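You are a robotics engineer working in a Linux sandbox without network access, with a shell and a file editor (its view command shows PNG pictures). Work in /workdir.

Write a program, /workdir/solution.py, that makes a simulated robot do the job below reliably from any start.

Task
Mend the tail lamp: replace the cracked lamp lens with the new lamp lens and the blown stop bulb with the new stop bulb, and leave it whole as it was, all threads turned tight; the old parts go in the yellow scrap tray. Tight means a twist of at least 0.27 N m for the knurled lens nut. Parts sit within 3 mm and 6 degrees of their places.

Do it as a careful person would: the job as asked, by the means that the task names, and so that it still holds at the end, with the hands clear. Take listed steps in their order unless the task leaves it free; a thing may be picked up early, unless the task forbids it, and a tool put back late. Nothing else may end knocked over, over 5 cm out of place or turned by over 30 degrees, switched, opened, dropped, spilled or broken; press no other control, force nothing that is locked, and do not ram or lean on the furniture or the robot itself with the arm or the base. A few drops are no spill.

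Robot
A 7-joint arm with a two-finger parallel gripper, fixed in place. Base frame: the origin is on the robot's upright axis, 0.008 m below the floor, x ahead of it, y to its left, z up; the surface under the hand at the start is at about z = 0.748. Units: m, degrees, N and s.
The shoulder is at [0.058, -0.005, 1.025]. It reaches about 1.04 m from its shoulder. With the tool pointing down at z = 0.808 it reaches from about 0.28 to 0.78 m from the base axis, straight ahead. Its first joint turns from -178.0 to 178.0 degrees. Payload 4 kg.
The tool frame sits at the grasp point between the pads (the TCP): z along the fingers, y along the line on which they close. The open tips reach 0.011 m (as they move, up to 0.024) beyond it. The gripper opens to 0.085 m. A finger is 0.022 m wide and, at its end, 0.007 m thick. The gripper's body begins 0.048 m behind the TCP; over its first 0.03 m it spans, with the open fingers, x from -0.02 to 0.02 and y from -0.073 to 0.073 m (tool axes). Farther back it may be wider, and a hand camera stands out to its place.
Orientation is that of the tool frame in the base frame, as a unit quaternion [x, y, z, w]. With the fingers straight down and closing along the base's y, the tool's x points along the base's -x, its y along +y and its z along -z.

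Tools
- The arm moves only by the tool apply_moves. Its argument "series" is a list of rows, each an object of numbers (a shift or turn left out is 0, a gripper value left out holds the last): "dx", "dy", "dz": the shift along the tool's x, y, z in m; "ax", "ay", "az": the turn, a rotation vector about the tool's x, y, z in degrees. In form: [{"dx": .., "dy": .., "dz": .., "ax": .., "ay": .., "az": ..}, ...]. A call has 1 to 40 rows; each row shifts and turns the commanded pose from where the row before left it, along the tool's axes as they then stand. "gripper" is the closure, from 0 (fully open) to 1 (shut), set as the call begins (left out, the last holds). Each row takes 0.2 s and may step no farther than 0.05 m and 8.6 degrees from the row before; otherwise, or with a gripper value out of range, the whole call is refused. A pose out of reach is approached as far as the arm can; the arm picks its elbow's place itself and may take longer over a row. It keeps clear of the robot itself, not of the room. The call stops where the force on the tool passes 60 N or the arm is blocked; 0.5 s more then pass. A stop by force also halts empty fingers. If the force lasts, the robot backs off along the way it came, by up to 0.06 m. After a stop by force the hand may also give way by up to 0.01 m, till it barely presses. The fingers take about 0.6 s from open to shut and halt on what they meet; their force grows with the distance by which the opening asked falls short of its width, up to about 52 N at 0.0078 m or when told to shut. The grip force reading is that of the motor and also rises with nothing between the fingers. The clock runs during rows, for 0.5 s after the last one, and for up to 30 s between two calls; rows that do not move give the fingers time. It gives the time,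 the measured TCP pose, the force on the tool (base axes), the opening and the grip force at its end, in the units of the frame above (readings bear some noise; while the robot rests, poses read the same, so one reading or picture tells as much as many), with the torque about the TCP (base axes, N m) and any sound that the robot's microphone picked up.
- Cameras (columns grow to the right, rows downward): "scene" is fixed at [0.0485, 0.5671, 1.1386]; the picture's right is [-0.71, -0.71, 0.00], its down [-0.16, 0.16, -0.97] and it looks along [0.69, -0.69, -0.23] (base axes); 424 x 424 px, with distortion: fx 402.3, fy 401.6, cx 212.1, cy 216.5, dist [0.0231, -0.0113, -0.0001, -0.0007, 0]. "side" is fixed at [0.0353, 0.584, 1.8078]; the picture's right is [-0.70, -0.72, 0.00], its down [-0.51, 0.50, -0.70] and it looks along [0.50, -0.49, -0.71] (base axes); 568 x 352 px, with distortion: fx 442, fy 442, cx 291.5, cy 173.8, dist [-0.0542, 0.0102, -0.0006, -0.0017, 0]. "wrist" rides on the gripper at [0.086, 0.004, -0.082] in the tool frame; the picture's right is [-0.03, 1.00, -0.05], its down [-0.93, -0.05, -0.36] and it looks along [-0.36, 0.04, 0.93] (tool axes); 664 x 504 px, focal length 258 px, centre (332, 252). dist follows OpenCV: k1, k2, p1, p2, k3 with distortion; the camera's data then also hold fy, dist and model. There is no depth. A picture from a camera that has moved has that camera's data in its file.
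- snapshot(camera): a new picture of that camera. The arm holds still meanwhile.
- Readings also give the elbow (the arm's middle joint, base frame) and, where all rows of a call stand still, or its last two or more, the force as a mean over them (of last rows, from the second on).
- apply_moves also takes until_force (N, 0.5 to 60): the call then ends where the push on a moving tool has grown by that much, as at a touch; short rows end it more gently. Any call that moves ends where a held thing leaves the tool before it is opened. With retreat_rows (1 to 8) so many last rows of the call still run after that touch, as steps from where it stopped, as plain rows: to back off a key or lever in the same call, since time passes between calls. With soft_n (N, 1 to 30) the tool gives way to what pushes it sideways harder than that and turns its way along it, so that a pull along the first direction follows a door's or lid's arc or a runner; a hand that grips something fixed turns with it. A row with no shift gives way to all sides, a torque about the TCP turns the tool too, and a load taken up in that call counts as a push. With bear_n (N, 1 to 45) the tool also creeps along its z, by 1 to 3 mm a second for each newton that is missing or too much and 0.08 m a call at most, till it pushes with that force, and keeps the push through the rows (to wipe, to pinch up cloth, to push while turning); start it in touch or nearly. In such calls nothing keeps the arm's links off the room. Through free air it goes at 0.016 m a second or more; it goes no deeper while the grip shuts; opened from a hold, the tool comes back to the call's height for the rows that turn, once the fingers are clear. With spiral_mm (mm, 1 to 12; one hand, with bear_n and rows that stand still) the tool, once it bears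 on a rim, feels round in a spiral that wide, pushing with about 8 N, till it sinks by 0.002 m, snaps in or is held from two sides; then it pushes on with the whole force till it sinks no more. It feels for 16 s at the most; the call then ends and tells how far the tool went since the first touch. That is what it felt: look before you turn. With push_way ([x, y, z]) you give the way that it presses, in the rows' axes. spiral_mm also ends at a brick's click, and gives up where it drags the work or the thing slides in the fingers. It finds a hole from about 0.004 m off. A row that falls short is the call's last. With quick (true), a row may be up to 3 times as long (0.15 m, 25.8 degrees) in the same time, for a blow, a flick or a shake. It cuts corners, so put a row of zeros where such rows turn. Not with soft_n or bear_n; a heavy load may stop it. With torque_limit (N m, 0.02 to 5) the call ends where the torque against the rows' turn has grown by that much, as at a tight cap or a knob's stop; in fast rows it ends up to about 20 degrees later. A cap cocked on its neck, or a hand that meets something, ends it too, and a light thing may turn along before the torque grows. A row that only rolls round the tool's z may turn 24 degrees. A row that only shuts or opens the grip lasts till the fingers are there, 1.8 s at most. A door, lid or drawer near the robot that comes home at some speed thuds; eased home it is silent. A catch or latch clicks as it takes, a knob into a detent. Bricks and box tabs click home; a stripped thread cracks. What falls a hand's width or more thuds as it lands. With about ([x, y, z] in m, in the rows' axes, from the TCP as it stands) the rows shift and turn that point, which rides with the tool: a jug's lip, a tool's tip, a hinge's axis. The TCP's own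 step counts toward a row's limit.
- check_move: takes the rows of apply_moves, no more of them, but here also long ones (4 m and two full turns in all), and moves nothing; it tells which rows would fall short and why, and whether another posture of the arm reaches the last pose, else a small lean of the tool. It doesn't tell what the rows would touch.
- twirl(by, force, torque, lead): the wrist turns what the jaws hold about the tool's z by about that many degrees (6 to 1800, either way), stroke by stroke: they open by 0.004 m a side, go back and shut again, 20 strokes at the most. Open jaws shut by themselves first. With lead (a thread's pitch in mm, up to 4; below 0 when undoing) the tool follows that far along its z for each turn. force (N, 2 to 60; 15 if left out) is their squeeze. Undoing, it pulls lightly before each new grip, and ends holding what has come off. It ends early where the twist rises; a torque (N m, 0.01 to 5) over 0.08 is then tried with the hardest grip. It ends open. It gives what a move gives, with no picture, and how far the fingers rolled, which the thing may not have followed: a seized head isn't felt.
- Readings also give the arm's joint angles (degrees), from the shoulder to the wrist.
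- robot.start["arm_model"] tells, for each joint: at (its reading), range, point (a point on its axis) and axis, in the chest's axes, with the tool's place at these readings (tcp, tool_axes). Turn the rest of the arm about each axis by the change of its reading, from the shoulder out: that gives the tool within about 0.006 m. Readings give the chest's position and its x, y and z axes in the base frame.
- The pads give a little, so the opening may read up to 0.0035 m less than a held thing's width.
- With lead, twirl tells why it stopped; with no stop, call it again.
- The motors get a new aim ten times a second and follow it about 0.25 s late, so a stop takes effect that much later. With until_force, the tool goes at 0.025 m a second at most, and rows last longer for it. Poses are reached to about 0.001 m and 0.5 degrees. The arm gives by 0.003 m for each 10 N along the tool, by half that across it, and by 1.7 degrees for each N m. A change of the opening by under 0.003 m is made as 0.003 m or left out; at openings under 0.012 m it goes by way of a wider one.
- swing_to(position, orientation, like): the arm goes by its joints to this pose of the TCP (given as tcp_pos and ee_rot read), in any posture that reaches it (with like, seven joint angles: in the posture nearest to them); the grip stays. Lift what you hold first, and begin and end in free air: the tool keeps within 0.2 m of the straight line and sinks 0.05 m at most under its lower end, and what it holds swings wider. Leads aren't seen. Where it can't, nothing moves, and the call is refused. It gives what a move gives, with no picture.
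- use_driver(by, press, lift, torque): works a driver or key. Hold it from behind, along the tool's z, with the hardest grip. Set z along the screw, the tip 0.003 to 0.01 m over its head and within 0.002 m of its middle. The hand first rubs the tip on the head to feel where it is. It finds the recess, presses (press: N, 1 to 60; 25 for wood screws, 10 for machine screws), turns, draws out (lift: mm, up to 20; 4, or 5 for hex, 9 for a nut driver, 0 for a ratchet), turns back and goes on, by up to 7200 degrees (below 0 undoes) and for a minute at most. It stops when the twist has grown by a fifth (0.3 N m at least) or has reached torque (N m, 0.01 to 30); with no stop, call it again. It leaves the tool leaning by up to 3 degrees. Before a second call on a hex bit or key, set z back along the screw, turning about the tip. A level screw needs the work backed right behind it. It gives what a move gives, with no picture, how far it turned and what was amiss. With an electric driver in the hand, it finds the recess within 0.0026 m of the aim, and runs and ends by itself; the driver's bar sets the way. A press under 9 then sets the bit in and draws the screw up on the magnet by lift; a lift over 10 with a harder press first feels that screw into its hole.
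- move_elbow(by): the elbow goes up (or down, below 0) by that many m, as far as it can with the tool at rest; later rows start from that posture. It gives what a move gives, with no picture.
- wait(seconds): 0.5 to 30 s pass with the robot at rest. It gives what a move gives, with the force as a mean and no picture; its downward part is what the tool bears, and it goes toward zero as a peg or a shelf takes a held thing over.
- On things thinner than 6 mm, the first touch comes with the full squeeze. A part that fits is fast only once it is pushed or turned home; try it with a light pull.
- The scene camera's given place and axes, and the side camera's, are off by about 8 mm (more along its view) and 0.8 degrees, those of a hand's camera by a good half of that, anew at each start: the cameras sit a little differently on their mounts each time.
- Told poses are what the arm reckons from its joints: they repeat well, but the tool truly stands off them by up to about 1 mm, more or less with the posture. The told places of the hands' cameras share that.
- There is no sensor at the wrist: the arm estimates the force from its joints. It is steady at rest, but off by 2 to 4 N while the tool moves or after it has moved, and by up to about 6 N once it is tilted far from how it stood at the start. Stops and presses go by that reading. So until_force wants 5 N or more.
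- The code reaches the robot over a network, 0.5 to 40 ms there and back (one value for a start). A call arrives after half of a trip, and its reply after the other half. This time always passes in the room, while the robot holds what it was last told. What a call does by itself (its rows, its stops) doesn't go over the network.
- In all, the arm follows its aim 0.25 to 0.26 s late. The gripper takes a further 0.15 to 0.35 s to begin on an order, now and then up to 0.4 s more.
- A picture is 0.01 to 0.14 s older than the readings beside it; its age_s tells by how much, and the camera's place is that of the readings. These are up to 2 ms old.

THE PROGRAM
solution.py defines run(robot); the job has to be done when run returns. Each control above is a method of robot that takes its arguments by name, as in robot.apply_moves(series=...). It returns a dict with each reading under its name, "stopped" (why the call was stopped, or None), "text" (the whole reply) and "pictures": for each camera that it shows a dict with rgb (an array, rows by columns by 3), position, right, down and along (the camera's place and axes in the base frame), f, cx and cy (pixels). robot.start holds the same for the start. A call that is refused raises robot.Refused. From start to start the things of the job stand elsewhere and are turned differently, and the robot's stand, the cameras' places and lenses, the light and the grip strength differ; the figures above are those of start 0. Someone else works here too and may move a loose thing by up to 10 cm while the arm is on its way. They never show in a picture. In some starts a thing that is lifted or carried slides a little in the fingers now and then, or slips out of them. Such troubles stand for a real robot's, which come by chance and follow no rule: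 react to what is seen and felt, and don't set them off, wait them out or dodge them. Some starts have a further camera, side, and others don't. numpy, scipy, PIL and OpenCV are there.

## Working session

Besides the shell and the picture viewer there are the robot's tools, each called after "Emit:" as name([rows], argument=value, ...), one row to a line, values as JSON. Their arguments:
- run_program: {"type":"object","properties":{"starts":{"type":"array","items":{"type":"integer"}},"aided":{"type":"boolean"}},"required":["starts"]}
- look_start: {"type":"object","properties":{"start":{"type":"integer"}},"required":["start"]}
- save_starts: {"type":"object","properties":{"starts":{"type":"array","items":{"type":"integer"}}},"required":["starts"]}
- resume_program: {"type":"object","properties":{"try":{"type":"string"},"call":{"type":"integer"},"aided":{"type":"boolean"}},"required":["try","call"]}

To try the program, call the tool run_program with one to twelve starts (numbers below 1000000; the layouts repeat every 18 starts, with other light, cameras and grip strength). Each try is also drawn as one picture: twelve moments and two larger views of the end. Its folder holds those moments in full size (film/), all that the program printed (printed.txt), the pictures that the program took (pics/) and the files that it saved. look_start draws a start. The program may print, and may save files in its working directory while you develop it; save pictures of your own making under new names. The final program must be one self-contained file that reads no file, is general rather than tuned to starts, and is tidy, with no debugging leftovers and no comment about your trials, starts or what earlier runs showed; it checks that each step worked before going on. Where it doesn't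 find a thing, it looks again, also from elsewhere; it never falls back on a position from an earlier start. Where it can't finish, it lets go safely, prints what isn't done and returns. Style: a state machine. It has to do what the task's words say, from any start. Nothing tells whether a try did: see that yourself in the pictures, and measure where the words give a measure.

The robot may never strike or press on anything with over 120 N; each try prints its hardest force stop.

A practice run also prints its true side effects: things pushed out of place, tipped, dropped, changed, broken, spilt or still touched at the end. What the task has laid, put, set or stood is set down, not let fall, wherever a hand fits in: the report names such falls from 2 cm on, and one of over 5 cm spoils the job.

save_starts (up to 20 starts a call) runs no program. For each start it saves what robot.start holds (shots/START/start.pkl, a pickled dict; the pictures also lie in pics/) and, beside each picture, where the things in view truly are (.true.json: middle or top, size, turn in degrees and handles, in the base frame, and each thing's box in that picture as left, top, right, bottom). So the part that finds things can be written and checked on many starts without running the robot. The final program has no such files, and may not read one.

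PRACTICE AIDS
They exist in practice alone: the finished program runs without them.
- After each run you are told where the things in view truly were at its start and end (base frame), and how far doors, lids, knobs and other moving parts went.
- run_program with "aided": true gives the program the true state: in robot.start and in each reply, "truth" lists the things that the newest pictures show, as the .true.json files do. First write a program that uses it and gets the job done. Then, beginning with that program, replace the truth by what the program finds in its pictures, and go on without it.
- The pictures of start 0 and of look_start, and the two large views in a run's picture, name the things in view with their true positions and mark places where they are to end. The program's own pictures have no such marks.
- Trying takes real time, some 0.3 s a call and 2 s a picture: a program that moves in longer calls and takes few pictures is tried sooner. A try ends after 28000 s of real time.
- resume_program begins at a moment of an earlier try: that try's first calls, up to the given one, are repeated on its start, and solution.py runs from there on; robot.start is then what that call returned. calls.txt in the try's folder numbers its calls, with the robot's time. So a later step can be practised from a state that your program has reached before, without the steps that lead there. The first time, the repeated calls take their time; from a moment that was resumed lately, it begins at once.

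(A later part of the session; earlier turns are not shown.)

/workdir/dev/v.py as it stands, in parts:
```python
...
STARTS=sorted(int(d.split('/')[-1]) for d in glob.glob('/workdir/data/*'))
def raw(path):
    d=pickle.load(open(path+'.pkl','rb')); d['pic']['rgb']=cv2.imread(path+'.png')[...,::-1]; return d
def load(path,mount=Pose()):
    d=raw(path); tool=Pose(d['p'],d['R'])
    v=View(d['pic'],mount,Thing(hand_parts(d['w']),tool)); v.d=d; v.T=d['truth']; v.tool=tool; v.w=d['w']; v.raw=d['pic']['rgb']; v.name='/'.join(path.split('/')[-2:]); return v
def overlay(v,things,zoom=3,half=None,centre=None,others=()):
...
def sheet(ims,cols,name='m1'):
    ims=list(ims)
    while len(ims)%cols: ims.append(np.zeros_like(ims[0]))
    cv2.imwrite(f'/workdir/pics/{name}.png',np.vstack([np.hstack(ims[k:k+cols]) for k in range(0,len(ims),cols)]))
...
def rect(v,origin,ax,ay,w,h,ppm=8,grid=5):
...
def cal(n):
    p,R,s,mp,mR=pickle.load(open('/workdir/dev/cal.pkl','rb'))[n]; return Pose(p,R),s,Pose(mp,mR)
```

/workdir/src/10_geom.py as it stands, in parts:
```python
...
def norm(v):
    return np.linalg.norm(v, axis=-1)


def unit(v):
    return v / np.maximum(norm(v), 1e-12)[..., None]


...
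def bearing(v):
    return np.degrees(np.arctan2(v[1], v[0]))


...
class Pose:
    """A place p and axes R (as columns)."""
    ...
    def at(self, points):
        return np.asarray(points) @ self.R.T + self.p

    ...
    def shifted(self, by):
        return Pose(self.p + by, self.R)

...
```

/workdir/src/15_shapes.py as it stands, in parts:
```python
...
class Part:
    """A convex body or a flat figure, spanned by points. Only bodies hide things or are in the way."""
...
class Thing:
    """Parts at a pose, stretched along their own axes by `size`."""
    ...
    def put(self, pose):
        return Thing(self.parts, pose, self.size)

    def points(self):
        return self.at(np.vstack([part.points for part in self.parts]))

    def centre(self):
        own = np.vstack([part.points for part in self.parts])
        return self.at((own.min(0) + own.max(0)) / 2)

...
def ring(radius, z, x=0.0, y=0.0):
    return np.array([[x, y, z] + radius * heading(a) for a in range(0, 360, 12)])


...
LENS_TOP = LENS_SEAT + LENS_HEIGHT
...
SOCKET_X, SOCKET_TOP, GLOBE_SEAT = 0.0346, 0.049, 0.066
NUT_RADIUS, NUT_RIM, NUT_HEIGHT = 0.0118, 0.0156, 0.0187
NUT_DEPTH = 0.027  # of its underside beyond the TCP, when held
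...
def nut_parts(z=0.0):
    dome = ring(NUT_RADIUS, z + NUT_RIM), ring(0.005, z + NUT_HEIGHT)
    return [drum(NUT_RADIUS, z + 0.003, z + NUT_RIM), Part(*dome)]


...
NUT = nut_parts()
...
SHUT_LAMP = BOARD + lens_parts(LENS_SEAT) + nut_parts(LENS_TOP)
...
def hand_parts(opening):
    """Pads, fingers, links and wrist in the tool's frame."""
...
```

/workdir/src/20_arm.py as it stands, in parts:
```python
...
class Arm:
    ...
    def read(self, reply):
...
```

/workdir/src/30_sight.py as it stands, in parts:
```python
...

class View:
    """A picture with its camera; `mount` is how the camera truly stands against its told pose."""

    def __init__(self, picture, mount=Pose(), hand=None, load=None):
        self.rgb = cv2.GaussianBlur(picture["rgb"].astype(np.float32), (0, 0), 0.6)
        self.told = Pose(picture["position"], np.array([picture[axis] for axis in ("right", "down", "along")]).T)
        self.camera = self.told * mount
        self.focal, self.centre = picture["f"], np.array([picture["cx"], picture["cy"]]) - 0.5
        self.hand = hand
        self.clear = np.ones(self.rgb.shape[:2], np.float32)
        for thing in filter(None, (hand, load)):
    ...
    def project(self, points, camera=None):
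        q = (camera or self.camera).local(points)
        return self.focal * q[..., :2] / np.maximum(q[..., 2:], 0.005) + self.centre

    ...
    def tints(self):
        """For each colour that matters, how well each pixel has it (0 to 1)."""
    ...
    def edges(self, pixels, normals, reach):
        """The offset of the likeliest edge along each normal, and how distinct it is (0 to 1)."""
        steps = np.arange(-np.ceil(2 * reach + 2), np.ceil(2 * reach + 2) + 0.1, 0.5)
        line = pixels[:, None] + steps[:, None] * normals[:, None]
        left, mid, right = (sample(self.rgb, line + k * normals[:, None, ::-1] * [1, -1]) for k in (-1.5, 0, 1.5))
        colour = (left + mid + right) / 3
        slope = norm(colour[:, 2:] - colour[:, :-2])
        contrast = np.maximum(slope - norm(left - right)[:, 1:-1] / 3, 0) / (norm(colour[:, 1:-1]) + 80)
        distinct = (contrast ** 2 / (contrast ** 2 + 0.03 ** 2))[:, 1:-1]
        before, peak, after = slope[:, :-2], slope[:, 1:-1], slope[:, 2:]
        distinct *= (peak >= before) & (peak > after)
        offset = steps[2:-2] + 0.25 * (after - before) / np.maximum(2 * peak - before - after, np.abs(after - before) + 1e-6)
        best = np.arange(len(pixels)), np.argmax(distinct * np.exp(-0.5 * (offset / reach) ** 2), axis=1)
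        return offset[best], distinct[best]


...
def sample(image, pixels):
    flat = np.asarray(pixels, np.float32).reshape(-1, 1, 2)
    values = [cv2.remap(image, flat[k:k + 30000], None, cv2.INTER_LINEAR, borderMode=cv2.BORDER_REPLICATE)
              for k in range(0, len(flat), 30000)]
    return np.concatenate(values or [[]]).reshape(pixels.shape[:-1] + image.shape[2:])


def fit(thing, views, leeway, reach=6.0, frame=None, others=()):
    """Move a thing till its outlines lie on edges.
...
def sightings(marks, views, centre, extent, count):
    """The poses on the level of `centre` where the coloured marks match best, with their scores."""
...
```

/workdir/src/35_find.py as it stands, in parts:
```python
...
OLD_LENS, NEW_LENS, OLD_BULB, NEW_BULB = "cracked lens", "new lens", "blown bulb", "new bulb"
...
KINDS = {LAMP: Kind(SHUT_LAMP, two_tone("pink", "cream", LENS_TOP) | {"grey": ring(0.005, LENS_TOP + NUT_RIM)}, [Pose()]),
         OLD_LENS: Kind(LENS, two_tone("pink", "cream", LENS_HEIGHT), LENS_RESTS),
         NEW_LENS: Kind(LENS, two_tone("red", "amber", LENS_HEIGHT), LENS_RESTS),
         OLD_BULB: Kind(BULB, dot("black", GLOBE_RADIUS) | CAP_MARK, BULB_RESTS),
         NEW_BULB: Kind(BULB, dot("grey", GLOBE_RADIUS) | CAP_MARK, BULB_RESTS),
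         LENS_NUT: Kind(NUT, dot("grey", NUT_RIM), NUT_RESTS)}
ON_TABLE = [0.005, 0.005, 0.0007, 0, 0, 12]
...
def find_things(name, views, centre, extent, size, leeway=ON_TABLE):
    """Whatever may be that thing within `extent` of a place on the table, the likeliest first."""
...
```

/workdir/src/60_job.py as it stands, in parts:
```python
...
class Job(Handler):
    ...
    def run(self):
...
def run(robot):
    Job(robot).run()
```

```bash
cd /workdir && grep -v '#[0-9]*   ' runs/018_start6/log.txt | grep -v LOOK | cut -c1-230
```

```text
   0.0 #0 STATE find_lamp cpu 0
  21.7 #14 FIT measure_lamp<find_lamp moved [ 1.1 -1.  10.1] [ 0.   0.  -0.1] sup 0.73
  21.7 #14 FIT measure_lamp<find_lamp moved [ 1.1 -1.  -4.9] [ 0.   0.  -0.1] sup 0.73
  21.7 #14 FIT measure_lamp<find_lamp moved [-0.4  2.9 -7.6] [0.  0.  0.4] sup 0.62
  36.4 #26 FIT measure_lamp<find_lamp<<module> moved [-0.4  0.7 -0.7] [0.  0.  1.4] sup 0.72
  36.4 #26 LAMP [-0.3  0.6 -0.9] 1.01 0.7348 [-0.3 -0.1  5.9] [ 0.23  0.74 -1.21]
  36.4 #26 FIT find_trays<find_things<candidates<find_lamp moved [ 2.1 -2.4 -0.1] [ 0.   0.  -0.3] sup 0.36
  36.4 #26 CAND scrap tray ['err [ 1.8  3.7 -0.9] tilt 0.0/0 sup 0.36']
  36.4 #26 CAND new lens ['err [-1.2 -1.9 -2.3] tilt 0.0/0 sup 0.44', 'err [3.4 2.7 0.1] tilt 90.0/0 sup 0.42', 'err [-1.3 -2.6 -0.9] tilt 180.0/0 sup 0.41']
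  36.4 #26 CAND new bulb ['err [ 0.5 -5.1 -0.2] tilt 81.0/81 sup 0.33']
  36.4 #26 STATE unscrew_nut cpu 8
 166.3 #99 STATE park_nut cpu 8
 171.4 #103 FIT check_hold<put_aside<park_nut moved [ 0.3  0.4 -0.7] [ 0.4 -0.3  0. ] sup 0.64
 171.4 #103 HOLD lens nut before err [ 0.9 -0.3 -2. ] tilt 0.1/1 sup -1.00 after err [ 1.4 -0.2 -1.3] tilt 0.5/1 sup -1.00 [ 0.8  0.2 27.3]
 177.6 #107 STATE lift_old_lens cpu 8
 192.5 #116 STATE scrap_part cpu 9
 199.6 #120 FIT check_hold<scrap_part<<module> moved [-0.1 -0.1 -1.3] [-0.2  0.1  0. ] sup 0.71
 199.6 #120 HOLD cracked lens before err [-0.4 -0.7  1.2] tilt 4.4/5 sup -1.00 after err [-0.7 -0.5  2.4] tilt 4.3/5 sup -1.00 [-7.7  0.3 47.3]
 199.6 #120 FIT scrap_part<<module><_run_code<_run_module_as moved [-0.9  5.2  0.9] [ 0.  0. -2.] sup 0.25
 205.4 #125 FIT find_trays<find_things<candidates<locate<scr moved [-0.4  0.6 -0.5] [ 0.   0.  -0.2] sup 0.52
 205.4 #125 CAND scrap tray ['err [-0.3 -1.9 -1.2] tilt 0.0/0 sup 0.52']
 209.2 #128 FIT check_hold<scrap_part<<module> moved [-0.3  0.1  0.3] [-0.4  0.3 -0.1] sup 0.70
 209.2 #128 HOLD cracked lens before err [-0.4  0.1  2.6] tilt 5.2/5 sup -1.00 after err [-0.6  0.   2.2] tilt 4.9/5 sup -1.00 [-8.   0.4 46.9]
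 209.2 #128 FIT scrap_part<<module><_run_code<_run_module_as moved [1.  0.3 1.3] [0. 0. 0.] sup 0.68
 215.8 #132 STATE pull_old_bulb cpu 10
 234.4 #145 STATE scrap_part cpu 10
 239.4 #149 FIT check_hold<scrap_part<<module> moved [ 0.3 -0.1 -0.9] [ 0.  -1.   0.6] sup 0.58
 239.4 #149 HOLD blown bulb before err [0.  0.3 1.1] tilt 14.9/15 sup -1.00 after err [-0.   0.4  2.1] tilt 15.8/15 sup -1.00 [-0.8 -0.  12.7]
 239.4 #149 FIT scrap_part<<module><_run_code<_run_module_as moved [-0.1  0.4 -2.7] [ 0.  0. -0.] sup 0.58
 246.3 #153 STATE fetch_bulb cpu 11
 254.0 #158 CAND new bulb ['err [-1.  -0.5 -1.7] tilt 81.0/81 sup 0.53', 'err [ 7.6 -3.2 -0.2] tilt 81.0/81 sup 0.18']
 254.0 #158 GRASP new bulb cost 131.0 demerit 0.0 lean 0.0 bench 130.1 0.038 [ 30.  54.   0. 127. 178.  51. 180.]
 254.0 #158 GRASP new bulb cost 9.0 demerit 6.6 lean 0.0 bench 2.3 0.036 [ 30.  53.   0.  77.  -0.  49. -25.]
 258.3 #162 FIT pick<fetch_bulb<<module><_run_code moved [-0.   0.1  0. ] [-0.  -0.  -0.6] sup 0.55
 269.1 #173 FIT check_hold<pick<fetch_bulb moved [-0.3  0.3  0.1] [ 0.9 -0.6  3.2] sup 0.61
 269.1 #173 HOLD new bulb before err [-0.8 -0.2  1.5] tilt 81.0/81 sup -1.00 after err [-1.  -0.5  1.4] tilt 82.0/81 sup -1.00 [ 6.2  0.1 16. ]
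 269.1 #173 STATE turn_bulb cpu 12
 273.8 #177 FIT check_hold<put_aside<turn_bulb moved [-0.2 -0.2 -0.3] [0.5 0.6 0.6] sup 0.64
 273.8 #177 HOLD new bulb before err [ 0.5 -0.7  1.5] tilt 81.7/80 sup -1.00 after err [ 0.2 -0.7  1.7] tilt 82.0/80 sup -1.00 [ 6.   0.2 16.3]
 280.1 #181 STATE fetch_bulb cpu 13
 286.0 #186 CAND new bulb ['err [-0.7 -0.4 -1.6] tilt 81.0/81 sup 0.54', 'err [ 7.7 -1.1 -0.1] tilt 81.0/81 sup 0.18']
 286.0 #186 GRASP new bulb cost 0.7 demerit 0.0 lean 0.0 bench 0.0 0.038 [-21.  61.   0.  87. -64.  58. 142.]
 294.1 #191 FIT pick<fetch_bulb<<module><_run_code moved [ 1.9  1.5 -0.3] [-0.   0.  -0.5] sup 0.58
 304.3 #201 FIT check_hold<pick<fetch_bulb moved [-0.1  0.3 -0.2] [ 2.6 -0.   0.4] sup 0.64
 304.3 #201 HOLD new bulb before err [-0.8  0.1  2.6] tilt 80.9/81 sup -1.00 after err [-0.8 -0.1  2.9] tilt 83.3/81 sup -1.00 [-3.8 -0.1 18.3]
 304.3 #201 STATE insert_bulb cpu 14
 311.1 #205 FIT check_hold<offer<insert_bulb moved [-0.5 -0.1 -0.4] [-0.3  1.3  1.4] sup 0.39
 311.1 #205 HOLD new bulb before err [-1.1 -0.6  2.5] tilt 0.5/3 sup -1.00 after err [-1.1 -0.2  2.9] tilt 1.8/3 sup -1.00 [-3.7  0.2 18.7]
 311.1 #205 FIT offer<insert_bulb<<module> moved [-0.8 -0.5 -0.5] [0. 0. 0.] sup 0.33
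 319.9 #211 STATE press_bulb cpu 14
 338.8 #226 STATE fetch_lens cpu 14
 345.2 #231 CAND new lens []
 353.5 #237 CAND new lens ['err [-2.  -0.9 -1.6] tilt 0.0/0 sup 0.43', 'err [ 3.8  2.9 -0.3] tilt 180.0/0 sup 0.44', 'err [ 0.9  0.8 -0.8] tilt 180.0/0 sup 0.35']
 362.8 #241 CAND new lens []
 369.5 #245 CAND new lens []
 375.6 #249 CAND new lens []
 385.5 #257 CAND new lens ['err [-0.4  3.3 -0.3] tilt 0.0/0 sup 0.42', 'err [-0.3  3.3 -0.4] tilt 0.0/0 sup 0.42', 'err [-0.3  3.3 -0.4] tilt 0.0/0 sup 0.42']
 396.9 #261 CAND new lens []
 403.2 #265 CAND new lens []
 409.0 #269 CAND new lens []
 422.1 #277 CAND new lens ['err [ 8.3  5.1 -0.2] tilt 180.0/0 sup 0.46', 'err [1.  1.1 0.4] tilt 0.0/0 sup 0.41', 'err [ 8.3  5.1 -0.2] tilt 180.0/0 sup 0.46']
 432.5 #281 CAND new lens []
 439.3 #285 CAND new lens []
 445.7 #289 CAND new lens []
 445.7 #289 EXC fetch_lens Setback('the new lens is nowhere to be seen')
 445.7 #289 STATE fetch_lens cpu 40
 457.4 #297 CAND new lens ['err [10.1  4.9 -1. ] tilt 180.0/0 sup 0.48', 'err [ 9.9  5.  -0.8] tilt 180.0/0 sup 0.48', 'err [ 0.9  3.2 -0.7] tilt 90.0/0 sup 0.35']
 467.7 #301 CAND new lens []
 474.4 #305 CAND new lens []
 480.1 #309 CAND new lens []
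 488.7 #315 CAND new lens ['err [-1.8 -0.4 -1.2] tilt 0.0/0 sup 0.43', 'err [3.8 2.8 0. ] tilt 180.0/0 sup 0.43', 'err [ 0.9  0.7 -0.3] tilt 0.0/0 sup 0.35']
 497.7 #319 CAND new lens []
 504.2 #323 CAND new lens []
 510.2 #327 CAND new lens []
 519.6 #335 CAND new lens ['err [ 2.5  4.6 -0.7] tilt 0.0/0 sup 0.36', 'err [-4.3  1.9 -0.5] tilt 180.0/0 sup 0.34', 'err [-4.5  1.6 -0.6] tilt 180.0/0 sup 0.33']
 529.7 #339 CAND new lens []
 536.3 #343 CAND new lens []
 543.0 #347 CAND new lens []
 553.9 #355 CAND new lens ['err [ 2.4  0.4 -0.7] tilt 0.0/0 sup 0.45', 'err [ 8.7  3.5 -0.6] tilt 180.0/0 sup 0.44', 'err [-4.2 -3.7 -1.8] tilt 180.0/0 sup 0.45']
 563.4 #359 CAND new lens []
 569.6 #363 CAND new lens []
 575.8 #367 CAND new lens []
 575.8 #367 EXC fetch_lens Setback('the new lens is nowhere to be seen')
 575.8 #367 END
```

```bash
cd /workdir && grep LOOK runs/018_start6/log.txt | sed -n 22,34p; cat dev/mont.py; python dev/mont.py m1 2 1 - runs/018_start6/x_026.png runs/018_start6/x_027.png runs/018_start6/x_028.png runs/018_start6/x_029.png
```

```text
 282.5 #184 LOOK 22 look_at<look_closely<locate<fetch_bulb [-2.1  1.8  7.8]
 286.0 #186 LOOK 23 look_at<look_closely<locate<fetch_bulb [-1.8  2.   7.5]
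 294.1 #191 LOOK 24 pick<fetch_bulb<<module><_run_code [-2.1  1.7  7.5]
 304.3 #201 LOOK 25 pick<fetch_bulb<<module><_run_code [-2.1  1.6  7.7]
 311.1 #205 LOOK 26 offer<insert_bulb<<module> [-2.   2.3  7.9]
 341.4 #229 LOOK 27 look_at<look_closely<locate<fetch_lens [-2.2  1.9  7.4]
 345.2 #231 LOOK 28 look_at<look_closely<locate<fetch_lens [-2.   2.1  7.5]
 349.7 #233 LOOK 29 survey<locate<fetch_lens<<module> [-2.1  2.1  7.9]
 352.0 #235 LOOK 30 survey<locate<fetch_lens<<module> [-2.1  1.9  7.6]
 353.5 #237 LOOK 31 survey<locate<fetch_lens<<module> [-2.3  2.   7.6]
 359.0 #239 LOOK 32 look_at<look_closely<locate<fetch_lens [-2.4  1.9  7.4]
 362.8 #241 LOOK 33 look_at<look_closely<locate<fetch_lens [-1.9  2.2  7.8]
 365.9 #243 LOOK 34 look_at<look_closely<locate<fetch_lens [-2.1  1.8  7.4]
import sys,cv2,numpy as np
# usage: mont.py out cols scale [crop x0,y0,x1,y1|-] files...
out,cols,sc,crop=sys.argv[1],int(sys.argv[2]),float(sys.argv[3]),sys.argv[4]
ims=[]
for f in sys.argv[5:]:
    i=cv2.imread(f)
    if crop!='-':
        a,b,c,d=map(int,crop.split(',')); i=i[b:d,a:c]
    i=cv2.resize(i,None,fx=sc,fy=sc,interpolation=cv2.INTER_CUBIC if sc>1 else cv2.INTER_AREA)
    if ims and i.shape!=ims[0].shape: i=cv2.resize(i,ims[0].shape[1::-1])
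    cv2.putText(i,'/'.join(f.split('/')[-2:]).replace('.png','').replace('_start','_'),(3,12),0,0.42,(0,255,0),1)
    ims.append(i)
while len(ims)%cols: ims.append(np.zeros_like(ims[0]))
cv2.imwrite('/workdir/pics/'+out+'.png',np.vstack([np.hstack(ims[k:k+cols]) for k in range(0,len(ims),cols)]))
```

View /workdir/pics/m1.png

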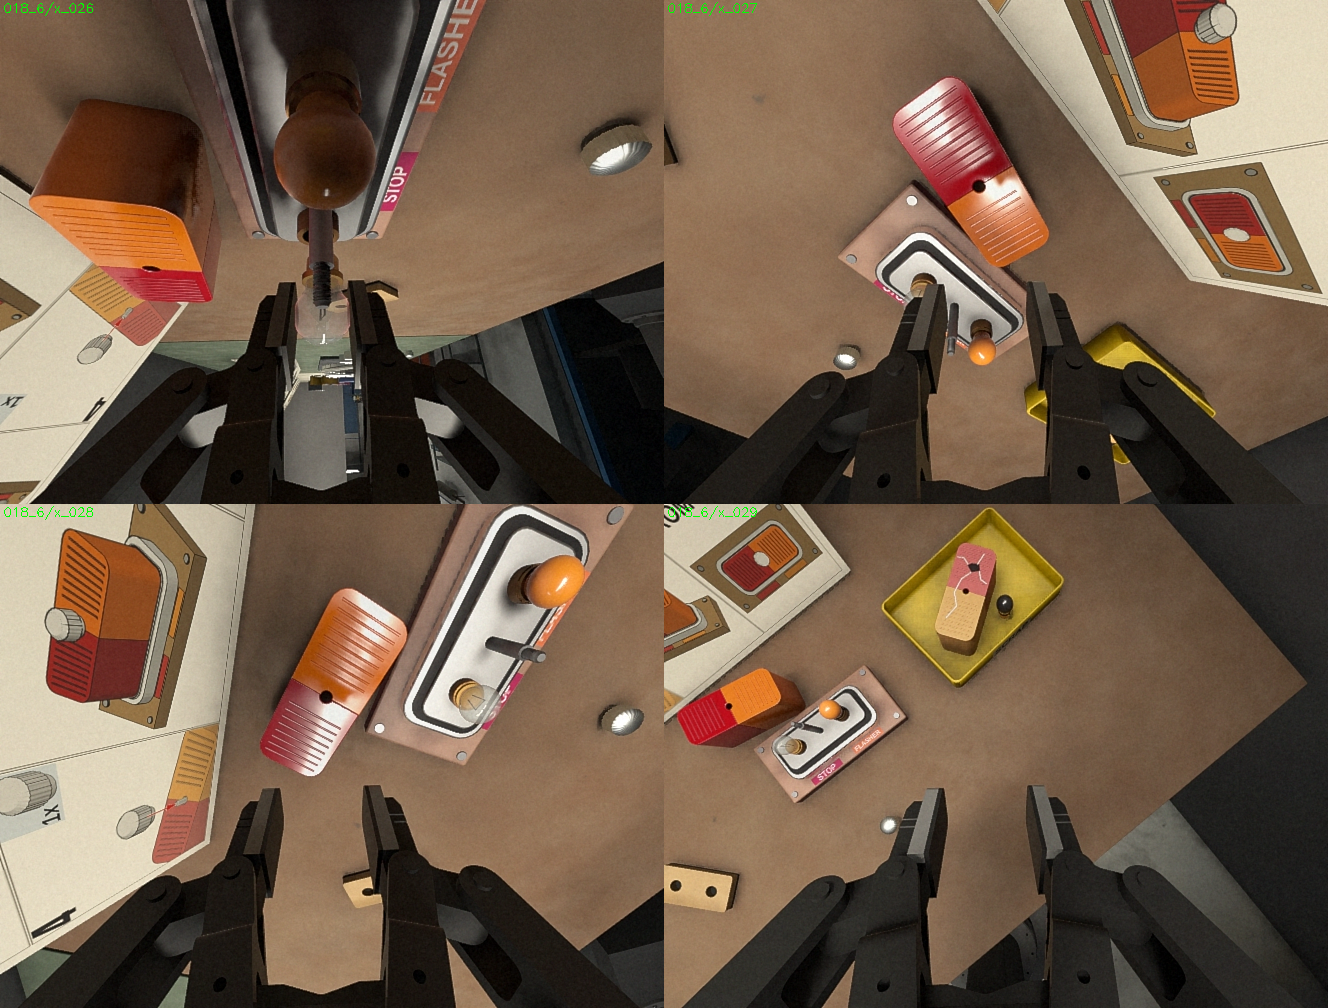

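```bash
cd /workdir && cat >> dev/v.py <<'EOF'
def run_view(run,n):
    "a look of a probed run, as the program saw it"
    path=f'/workdir/runs/{run}/x_{n:03d}'; d=raw(path); tool=Pose(d['p'],d['R'])
    held=d['held'] and Thing(KINDS[d['held']].parts,tool*Pose(*d['load'][:2]),d['load'][2])
    v=View(d['pic'],Pose(*d['mount']),Thing(hand_parts(d['w']),tool),held); v.d=d; v.T=d['truth']; v.tool=tool; v.w=d['w']; v.raw=d['pic']['rgb']; v.name=f"{run.replace('_start','_')}/{n}"; v.held=held; v.table=d['table']; v.size=d['size']
    v.things={k:Pose(*t[:2]) for k,t in d['things'].items()}
    return v
def tint_sheet(v,names,scale=0.5):
    ims=[v.raw[...,::-1]]+[np.dstack([v.tints[n]*255]*3).astype(np.uint8) for n in names]
    ims=[cv2.resize(np.ascontiguousarray(i),None,fx=scale,fy=scale,interpolation=cv2.INTER_AREA) for i in ims]
    for i,n in zip(ims,[v.name]+list(names)): cv2.putText(i,n,(3,12),0,0.45,(0,255,0),1)
    return ims
EOF
cat > dev/t4.py <<'EOF'
exec(open('/workdir/dev/v.py').read())
vs=[run_view('018_start6',n) for n in (27,28)]
c=np.array(vs[0].T['new lamp lens']['centre']); c[2]=vs[0].table
print(vs[0].T['new lamp lens'])
for p,s in sightings(KINDS[NEW_LENS].marks,vs,c,0.16,6): print(p.p,bearing(p.x),s)
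for t in find_things(NEW_LENS,vs,c,0.16,vs[0].size): print(t.centre(),t.support)
print(vs[0].d['things'].get('leaflet'))
sheet(sum([tint_sheet(v,['bare','red','amber']) for v in vs],[]),4)
EOF
python dev/t4.py
```

```text
{'name': 'new lamp lens', 'centre': [0.706, 0.336, 0.761], 'size': [0.129, 0.053, 0.052], 'yaw': -63.0, 'tilt': 0, 'foot_top_z': [0.736, 0.787]}
[0.822  0.428  0.7348] -59.99999999999999 0.4965065370305517
[0.813  0.443  0.7348] -59.99999999999999 0.3839103815284659
[0.807  0.425  0.7348] -80.00000000000003 0.3555959847380805
[0.822  0.413  0.7348] -69.99999999999999 0.29769516724286404
[0.804  0.41   0.7348] -59.99999999999999 0.2562968730633415
[0.759  0.464  0.7348] 180.0 0.22275363888388
[0.8205 0.426  0.7603] 0.3551757909570911
[0.8111 0.4448 0.7598] 0.36862115302228576
[0.8258 0.4146 0.7607] 0.3302805900784428
[0.7958 0.4141 0.7604] 0.2679384308116047
[0.8052 0.423  0.7598] 0.20586409355925905
[0.7569 0.4638 0.761 ] 0.10271619653785749
(array([0.6737, 0.2266, 0.7348]), array([[ 0.7401, -0.6725,  0.    ],
       [ 0.6725,  0.7401,  0.    ],
       [ 0.    ,  0.    ,  1.    ]]), array([1., 1., 1.]))
```

View /workdir/pics/m1.png

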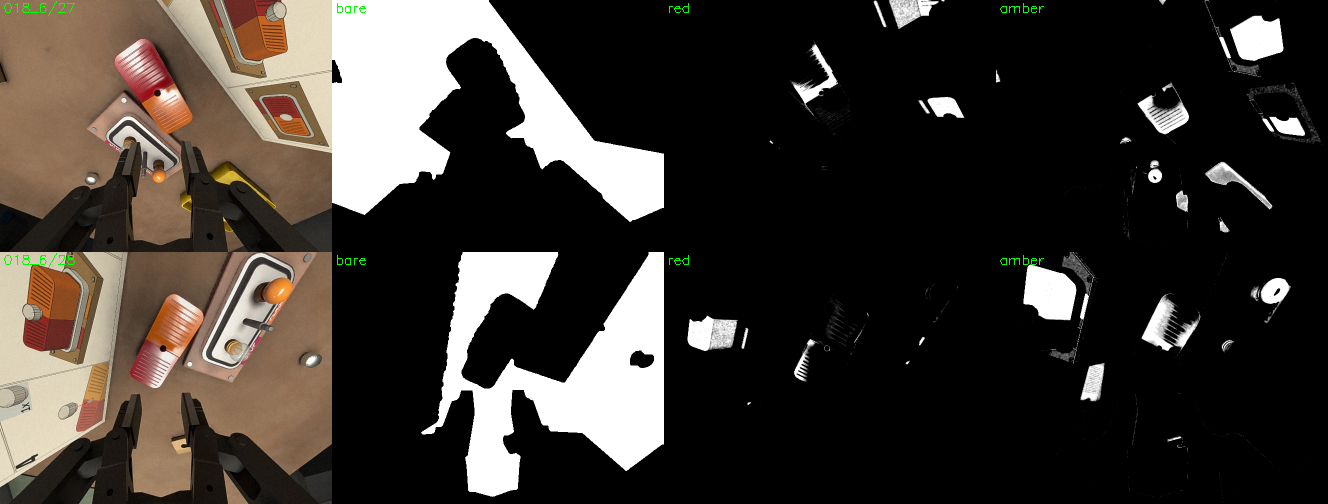

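```bash
cd /workdir && cat > dev/t4.py <<'EOF'
exec(open('/workdir/dev/v.py').read())
ims=[]
for r,n in [('018_start0',47),('018_start0',48),('018_start0',96),('018_start0',97),('018_start0',98),('018_start6',27),('018_start6',28),('018_start6',26)]:
    v=run_view(r,n); t=v.T['knurled lens nut']; print(t)
    nut=Thing(NUT,Pose([*t['centre'][:2],t['foot_top_z'][0]]),v.size)
    f=fit(nut,[v],ON_TABLE,3)[0]
    c=v.project(f.centre()); h=norm(v.project(f.points())-c).max()+10
    ims+= [overlay(v,[Thing([Part(ring(.0001,0))],Pose((9,9,9)))],330,h,c),overlay(v,[f],330,h,c)]
sheet(ims,4)
EOF
python dev/t4.py
```

```text
{'name': 'knurled lens nut', 'centre': [0.583, -0.122, 0.758], 'size': [0.024, 0.024, 0.018], 'yaw': 56.0, 'tilt': 0, 'foot_top_z': [0.748, 0.767]}
{'name': 'knurled lens nut', 'centre': [0.583, -0.122, 0.758], 'size': [0.024, 0.024, 0.018], 'yaw': 56.0, 'tilt': 0, 'foot_top_z': [0.748, 0.767]}
{'name': 'knurled lens nut', 'centre': [0.583, -0.122, 0.758], 'size': [0.024, 0.024, 0.018], 'yaw': 56.0, 'tilt': 0, 'foot_top_z': [0.748, 0.767]}
{'name': 'knurled lens nut', 'centre': [0.583, -0.122, 0.798], 'size': [0.024, 0.024, 0.018], 'yaw': 57.0, 'tilt': 0, 'foot_top_z': [0.789, 0.807]}
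{'name': 'knurled lens nut', 'centre': [0.713, -0.002, 0.863], 'size': [0.024, 0.024, 0.018], 'yaw': -158.0, 'tilt': 0, 'foot_top_z': [0.854, 0.872]}
{'name': 'knurled lens nut', 'centre': [0.543, 0.145, 0.745], 'size': [0.025, 0.025, 0.019], 'yaw': 149.0, 'tilt': 0, 'foot_top_z': [0.735, 0.755]}
{'name': 'knurled lens nut', 'centre': [0.543, 0.145, 0.745], 'size': [0.025, 0.025, 0.019], 'yaw': 149.0, 'tilt': 0, 'foot_top_z': [0.735, 0.755]}
{'name': 'knurled lens nut', 'centre': [0.543, 0.145, 0.745], 'size': [0.025, 0.025, 0.019], 'yaw': 149.0, 'tilt': 0, 'foot_top_z': [0.735, 0.755]}
```

View /workdir/pics/m1.png

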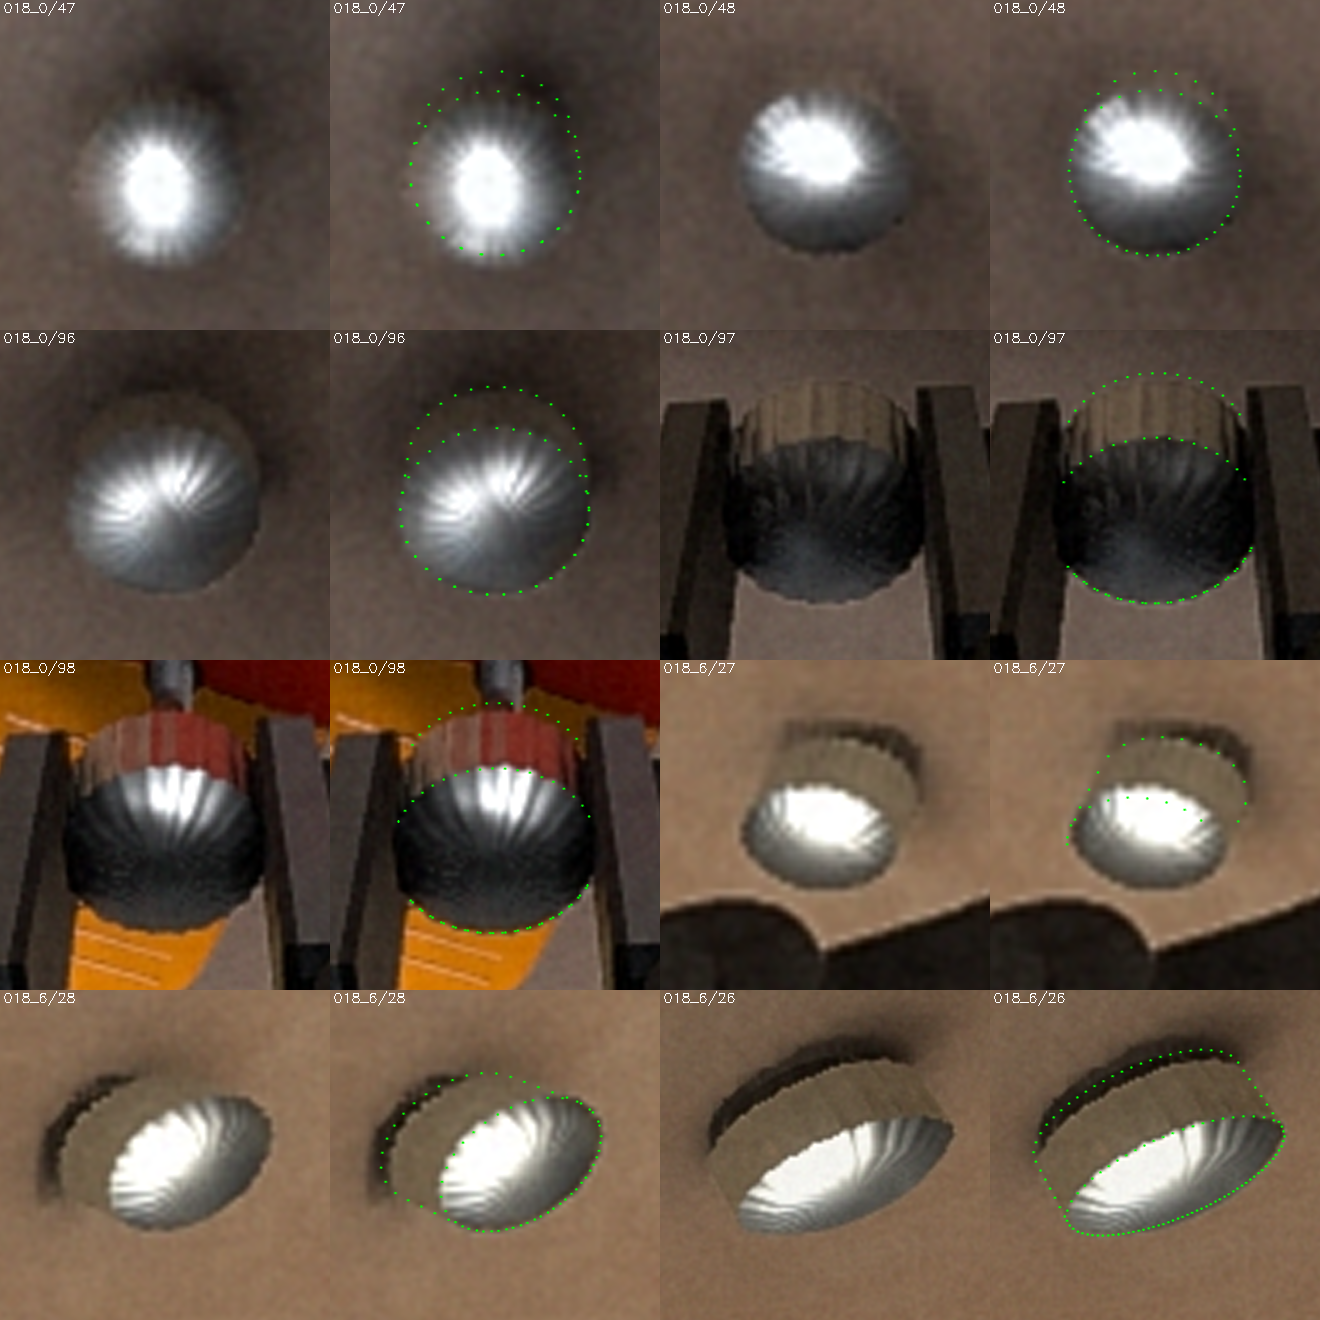

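```bash
cd /workdir && cat > dev/t4.py <<'EOF'
exec(open('/workdir/dev/v.py').read())
ims=[]
for n in STARTS[:12]:
    lamp,s,m=cal(n); s=np.mean(s)
    for c in ('c3','c4'):
        v=load(f'/workdir/data/{n}/x_{c}',m)
        base=lamp.at(LENS_TOP*s*Z)
        d=unit((v.camera.p-base)*[1,1,0])
        im=rect(v,base+d*NUT_RADIUS*s+0.01*s*Z,np.cross(Z,d)*s,Z*s,20,30,10,5); ims.append(im)
sheet(ims,6)
EOF
python dev/t4.py
```

```text
(no output)
```

View /workdir/pics/m1.png

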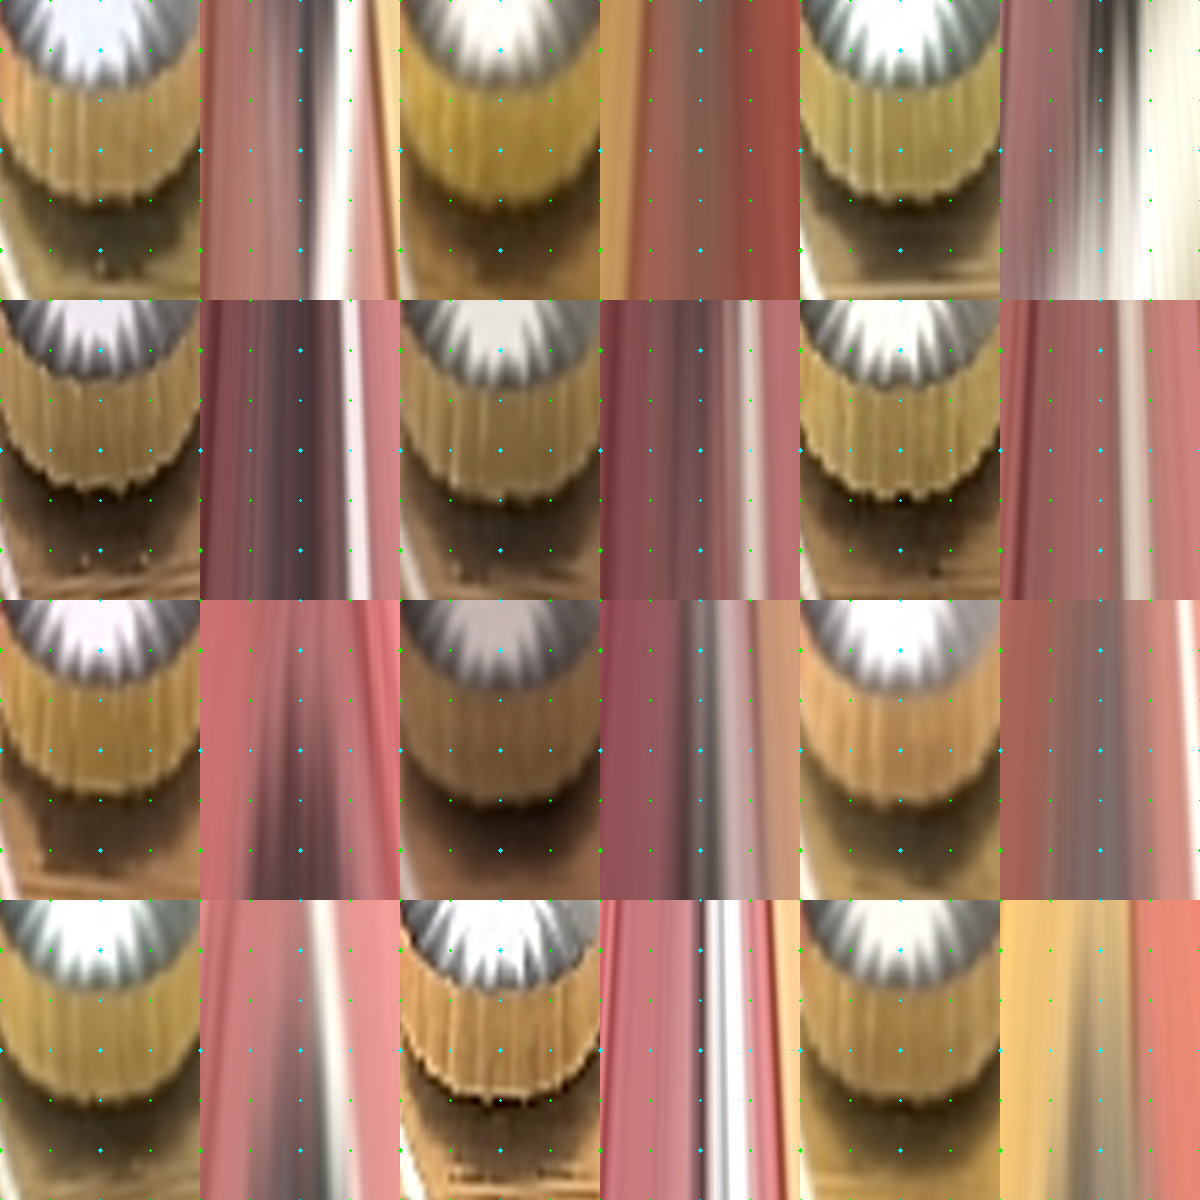

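```bash
cd /workdir && sed -i 's/NUT_RADIUS, NUT_RIM, NUT_HEIGHT = 0.0118, 0.0156, 0.0187/NUT_RADIUS, NUT_RIM, NUT_HEIGHT = 0.0118, 0.0159, 0.0187/; s/drum(NUT_RADIUS, z + 0.003, z + NUT_RIM)/drum(NUT_RADIUS, z + 0.0046, z + NUT_RIM)/' src/15_shapes.py && for f in e8 e9 e10 e11 collect; do echo "## $f"; cat dev/$f.py; done
```

```text
## e8
def run(robot):
    x=X(robot)
    T=x.truth
    yaw=14; top=0.831; table=0.748
    f=heading(yaw); l=heading(yaw+90); c=np.array([0.7133,-0.003,0]); s=c+0.034*l
    x.swing(s+0.88*Z,down(yaw-90),like=[0,50,0,50,0,80,104]); x.grip(0.04)
    x.go(s+0.824*Z,step=0.01); x.snap('h0'); x.grip(0.018)
    for k in range(3): x.go(x.cp+0.001*Z,still=2)
    x.snap('h1'); print(T['new stop bulb'])
    for k in range(20):
        r=x.go(x.cp-0.0015*Z,still=2)
        if r['force'][2]>34 or 'heard' in r['text']: break
    x.snap('h2'); print(T['new stop bulb'])
    x.go(np.r_[x.cp[:2],x.p[2]],step=0.005)
    for k in range(5): x.go(x.cp+0.001*Z,still=2)
    x.snap('h3'); print(T['new stop bulb'])
## e9
def run(robot):
    x=X(robot)
    T=x.truth
    yaw=14; top=0.831; table=0.748
    f=heading(yaw); l=heading(yaw+90); c=np.array([0.7133,-0.003,0]); s=c+0.034*l
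    x.swing(s+0.88*Z,down(yaw-90),like=[0,50,0,50,0,80,104]); x.grip(0.04)
    x.go(s+0.820*Z,step=0.01); x.snap('h0'); x.grip(0.0)
    heard=False
    for k in range(16):
        r=x.go(x.cp-0.002*Z,still=2)
        heard='heard' in r['text']
        if r['force'][2]>40 or heard: break
    x.snap('h2'); print(T['new stop bulb'])
    if not heard:
        x.go(np.r_[x.cp[:2],x.p[2]-0.01],step=0.005)
        for k in range(20):
            r=x.go(R=down(yaw-90-12*(k+1)),turn=4)
            if 'heard' in r['text']: break
        x.snap('h2'); print(T['new stop bulb'])
    x.go(np.r_[x.cp[:2],x.p[2]],step=0.005)
    for k in range(3): x.go(x.cp+0.001*Z,still=2)
    x.snap('h3'); print(T['new stop bulb'])
## e10
def run(robot):
    x=X(robot)
    T=x.truth
    yaw=14; top=0.831; table=0.748
    f=heading(yaw); l=heading(yaw+90); c=np.array([0.7131,-0.0028,0]); s=c+0.034*l
    def roll(a,dz=0,per=24,**kw):
        n=int(np.ceil(abs(a)/per))
        rep=x.note(robot.apply_moves(series=[{'az':a/n,'dz':dz/n}]*n,**kw))
        x.cR=x.cR@Rot.from_euler('z',a,degrees=True).as_matrix(); x.cp=x.cp+x.cR[:,2]*dz
        x.brief('roll %g'%a)
        if rep['stopped'] or kw.get('bear_n'): x.sync()
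        return rep
    def show():
        x.snap('n'); t=T['knurled lens nut']; print(t['centre'],t['yaw'],t['tilt'])
    x.go(c+0.88*Z,down(yaw-90))
    x.grip(0)
    roll(-45)
    x.go(c+0.86*Z,step=0.001,until_force=5); show()
    x.go(x.cp-0.002*Z)
    for k in range(9):
        for j in range(3):
            r=roll(100,0.001*100/360,torque_limit=0.3)
            if r['stopped']: break
        show()
        if r['stopped']: break
        x.grip(0.034)
        roll(-300)
        x.grip(0)
## e11
def run(robot):
    x=X(robot)
    T=x.truth
    yaw=14; top=0.831; table=0.748
    f=heading(yaw); l=heading(yaw+90); c=np.array([0.7131,-0.0028,0]); s=c+0.034*l
    def roll(a,dz=0,per=24,**kw):
        n=int(np.ceil(abs(a)/per))
        rep=x.note(robot.apply_moves(series=[{'az':a/n,'dz':dz/n}]*n,**kw))
        x.cR=x.cR@Rot.from_euler('z',a,degrees=True).as_matrix(); x.cp=x.cp+x.cR[:,2]*dz
        x.brief('roll %g'%a)
        if rep['stopped'] or kw.get('bear_n'): x.sync()
        return rep
    def show():
        x.snap('n'); t=T['knurled lens nut']; print(t['centre'],t['yaw'],t['tilt'])

    for k in range(4): roll(-8,per=8)
    show()
    for k in range(26):
        roll(4)
        if k%5==4: show()
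    show()
    for k in range(8): roll(-2)
    show()
## collect
import pickle
np.set_printoptions(precision=4, suppress=True, linewidth=200)
def run(robot):
    arm=Arm(robot); T={t['name']:t for t in robot.start['truth']}
    def snap(name):
        rep=robot.snapshot(camera='wrist')
        for t in rep['truth']: T[t['name']]=t
        pic=dict(rep['pictures']['wrist']); rgb=pic.pop('rgb')
        pickle.dump(dict(pic=pic,p=arm.pose.p,R=arm.pose.R,w=arm.opening,truth=dict(T),keys=list(rep)),open(f'x_{name}.pkl','wb'))
        cv2.imwrite(f'x_{name}.png',rgb[...,::-1])
    def go(g,tag=''):
        arm.move(g); g=arm.within_reach(g)
        if arm.stopped or norm(arm.pose.p-g.p)>0.005: print(tag,((arm.pose.p-g.p)*1000).round(1),turn_vector(arm.pose.R@g.R.T).round(1),arm.joints,arm.posture(g).round(),arm.stopped)
    nut=T['knurled lens nut']; c=np.array(nut['centre']); yaw=nut['yaw']+90; table=T['new lamp lens']['foot_top_z'][0]
    b=bearing(c-arm.shoulder)
    def over(b): return Pose(arm.shoulder*[1,1,0]+0.52*heading(b)+1.06*Z,pointing_down(b+180,-10))
    try:
        arm.swing_to(over(b))
    except robot.Refused as e:
        print('refused',e); return
    snap('o0'); go(over(b+22)); snap('o1'); go(over(b-20)); snap('o2')
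    mid=c*[1,1,0]+(table+0.04)*Z
    for k,(h,pitch,roll) in enumerate([(-40,-15,0),(-90,22,0),(180,-25,0),(90,22,0),(50,-15,0),(90,-25,0)]):
        R=pointing_down(yaw+h if abs(h)>60 else b+h,pitch,roll)
        p=mid-R@np.array([0.035,0,0.135])
        go(Pose(p,R),f'c{k}'); snap(f'c{k}')
    for name,tag,z,d in (('new lamp lens','l',0.05,0.11),('new stop bulb','b',0.012,0.13),('yellow scrap tray','t',0.02,0.17)):
        t=T[name]; q=np.array(t.get('centre',t.get('top'))); q[2]=table+z; bb=bearing(q-arm.shoulder)
        for k,h in enumerate((120,240) if tag!='b' else (240,120)):
            R=pointing_down(bb+h); go(Pose(q-R@np.array([0.05,0,d]),R).at_height(max(q[2]+d,table+0.16)),tag); snap(f'{tag}{k}')
```

```bash
cd /workdir && python - <<'EOF'
import re
s=open('src/30_sight.py').read()
s=s.replace('''        left, mid, right = (sample(self.rgb, line + k * normals[:, None, ::-1] * [1, -1]) for k in (-1.5, 0, 1.5))
''','''        left, mid, right = (sample(self.rgb, line + k * normals[:, None, ::-1] * [1, -1]) @ VIVID for k in (-1.5, 0, 1.5))
''')
s=s.replace('''/ (norm(colour[:, 1:-1]) + 80)''','''/ (colour[:, 1:-1].sum(-1) / 1.7 + 80)''')
s=s.replace('''

class View:''','''
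VIVID = 2.0 * np.eye(3) - 1.0 / 3  # makes a change of colour count for more than one of brightness


class View:''',1)
open('src/30_sight.py','w').write(s)
EOF
cat > dev/ev.py <<'EOF'
exec(open('/workdir/dev/v.py').read())
rng=np.random.default_rng(0)
res={}
for n in STARTS:
    lamp,s,m=cal(n); s=np.mean(s)
    V={c:load(f'/workdir/data/{n}/x_{c}',m) for c in 'c0 c1 c2 c3 c4 c5 l0 l1 b0 b1 t0 t1'.split()}
    T=V['t1'].T
    offs=rng.normal(size=(4,3))*[0.002,0.002,0]
    for g in (1,2,3,4.5):
        VIVID=g*np.eye(3)-(g-1)/3
        L,mm=fit(Thing(SHUT_LAMP,lamp,s),[V[f'c{k}'] for k in range(6)],[0.01, 0.01, 0.015, 0, 0, 4, 0.04, 0, 0, 0, 0.005, 0.005, 0.007, 0.6, 0.6, 0.6],4)
        res.setdefault((g,'lamp'),[]).append([*((L.at(Z*(LENS_TOP+NUT_HEIGHT/2))-T['knurled lens nut']['centre'])*1000),L.support])
        for v in V.values(): v.camera=v.told*m*mm
        for name,tn,tag in ((NEW_LENS,'new lamp lens','l'),(NEW_BULB,'new stop bulb','b')):
            vs=[V[tag+'0'],V[tag+'1']]; c=np.array(T[tn]['centre'])
            f=find_things(name,vs,np.array([*c[:2],L.pose.p[2]]),0.05,L.size[0])
            if not f: print(n,g,name,'none'); continue
            res.setdefault((g,name),[]).append([*((f[0].centre()-c)*1000),f[0].support])
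            for o in offs:
                for v in vs:
                    h=fit(f[0].put(f[0].pose.shifted(o)),[v],ON_TABLE,4)[0]
                    res.setdefault((g,name+' 1'),[]).append([*((h.centre()-c)*1000),h.support])
for k in sorted(res,key=lambda k:k[::-1]):
    a=np.array(res[k]); e=norm(a[:,:2]); print(k,'xy rms %.2f max %.2f'%(np.sqrt((e**2).mean()),e.max()),'z %.2f+-%.2f'%(a[:,2].mean(),a[:,2].std()),'sup %.2f min %.2f'%(a[:,3].mean(),a[:,3].min()))
EOF
time python dev/ev.py
```

```text
10 1 new lens none
10 2 new lens none
10 3 new lens none
10 4.5 new lens none
(1, 'lamp') xy rms 0.78 max 1.71 z -0.31+-0.79 sup 0.76 min 0.70
(2, 'lamp') xy rms 0.77 max 1.69 z -0.36+-0.84 sup 0.79 min 0.73
(3, 'lamp') xy rms 0.76 max 1.59 z -0.41+-0.91 sup 0.81 min 0.75
(4.5, 'lamp') xy rms 0.75 max 1.52 z -0.34+-0.97 sup 0.82 min 0.76
(1, 'new bulb') xy rms 0.94 max 1.49 z -0.41+-0.70 sup 0.59 min 0.49
(2, 'new bulb') xy rms 0.93 max 1.45 z -0.56+-0.62 sup 0.61 min 0.52
(3, 'new bulb') xy rms 0.95 max 1.56 z -0.44+-0.79 sup 0.62 min 0.53
(4.5, 'new bulb') xy rms 0.93 max 1.44 z -0.64+-0.69 sup 0.62 min 0.53
(1, 'new bulb 1') xy rms 1.06 max 2.59 z -0.68+-0.72 sup 0.61 min 0.42
(2, 'new bulb 1') xy rms 1.04 max 1.82 z -0.85+-0.62 sup 0.62 min 0.49
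(3, 'new bulb 1') xy rms 1.08 max 2.04 z -0.74+-0.81 sup 0.64 min 0.52
(4.5, 'new bulb 1') xy rms 1.06 max 2.38 z -0.94+-0.70 sup 0.64 min 0.44
(1, 'new lens') xy rms 2.55 max 7.14 z -0.35+-0.83 sup 0.81 min 0.68
(2, 'new lens') xy rms 2.66 max 7.25 z -0.38+-1.63 sup 0.84 min 0.70
(3, 'new lens') xy rms 2.15 max 7.22 z -0.33+-1.09 sup 0.84 min 0.72
(4.5, 'new lens') xy rms 2.92 max 7.34 z -0.20+-1.83 sup 0.84 min 0.71
(1, 'new lens 1') xy rms 2.75 max 11.14 z -0.37+-0.87 sup 0.84 min 0.63
(2, 'new lens 1') xy rms 2.89 max 11.22 z -0.41+-1.85 sup 0.86 min 0.65
(3, 'new lens 1') xy rms 2.52 max 11.25 z -0.33+-1.22 sup 0.87 min 0.60
(4.5, 'new lens 1') xy rms 3.28 max 11.34 z -0.13+-2.01 sup 0.87 min 0.41
real	3m6.398s
user	3m6.142s
sys	0m0.307s
```

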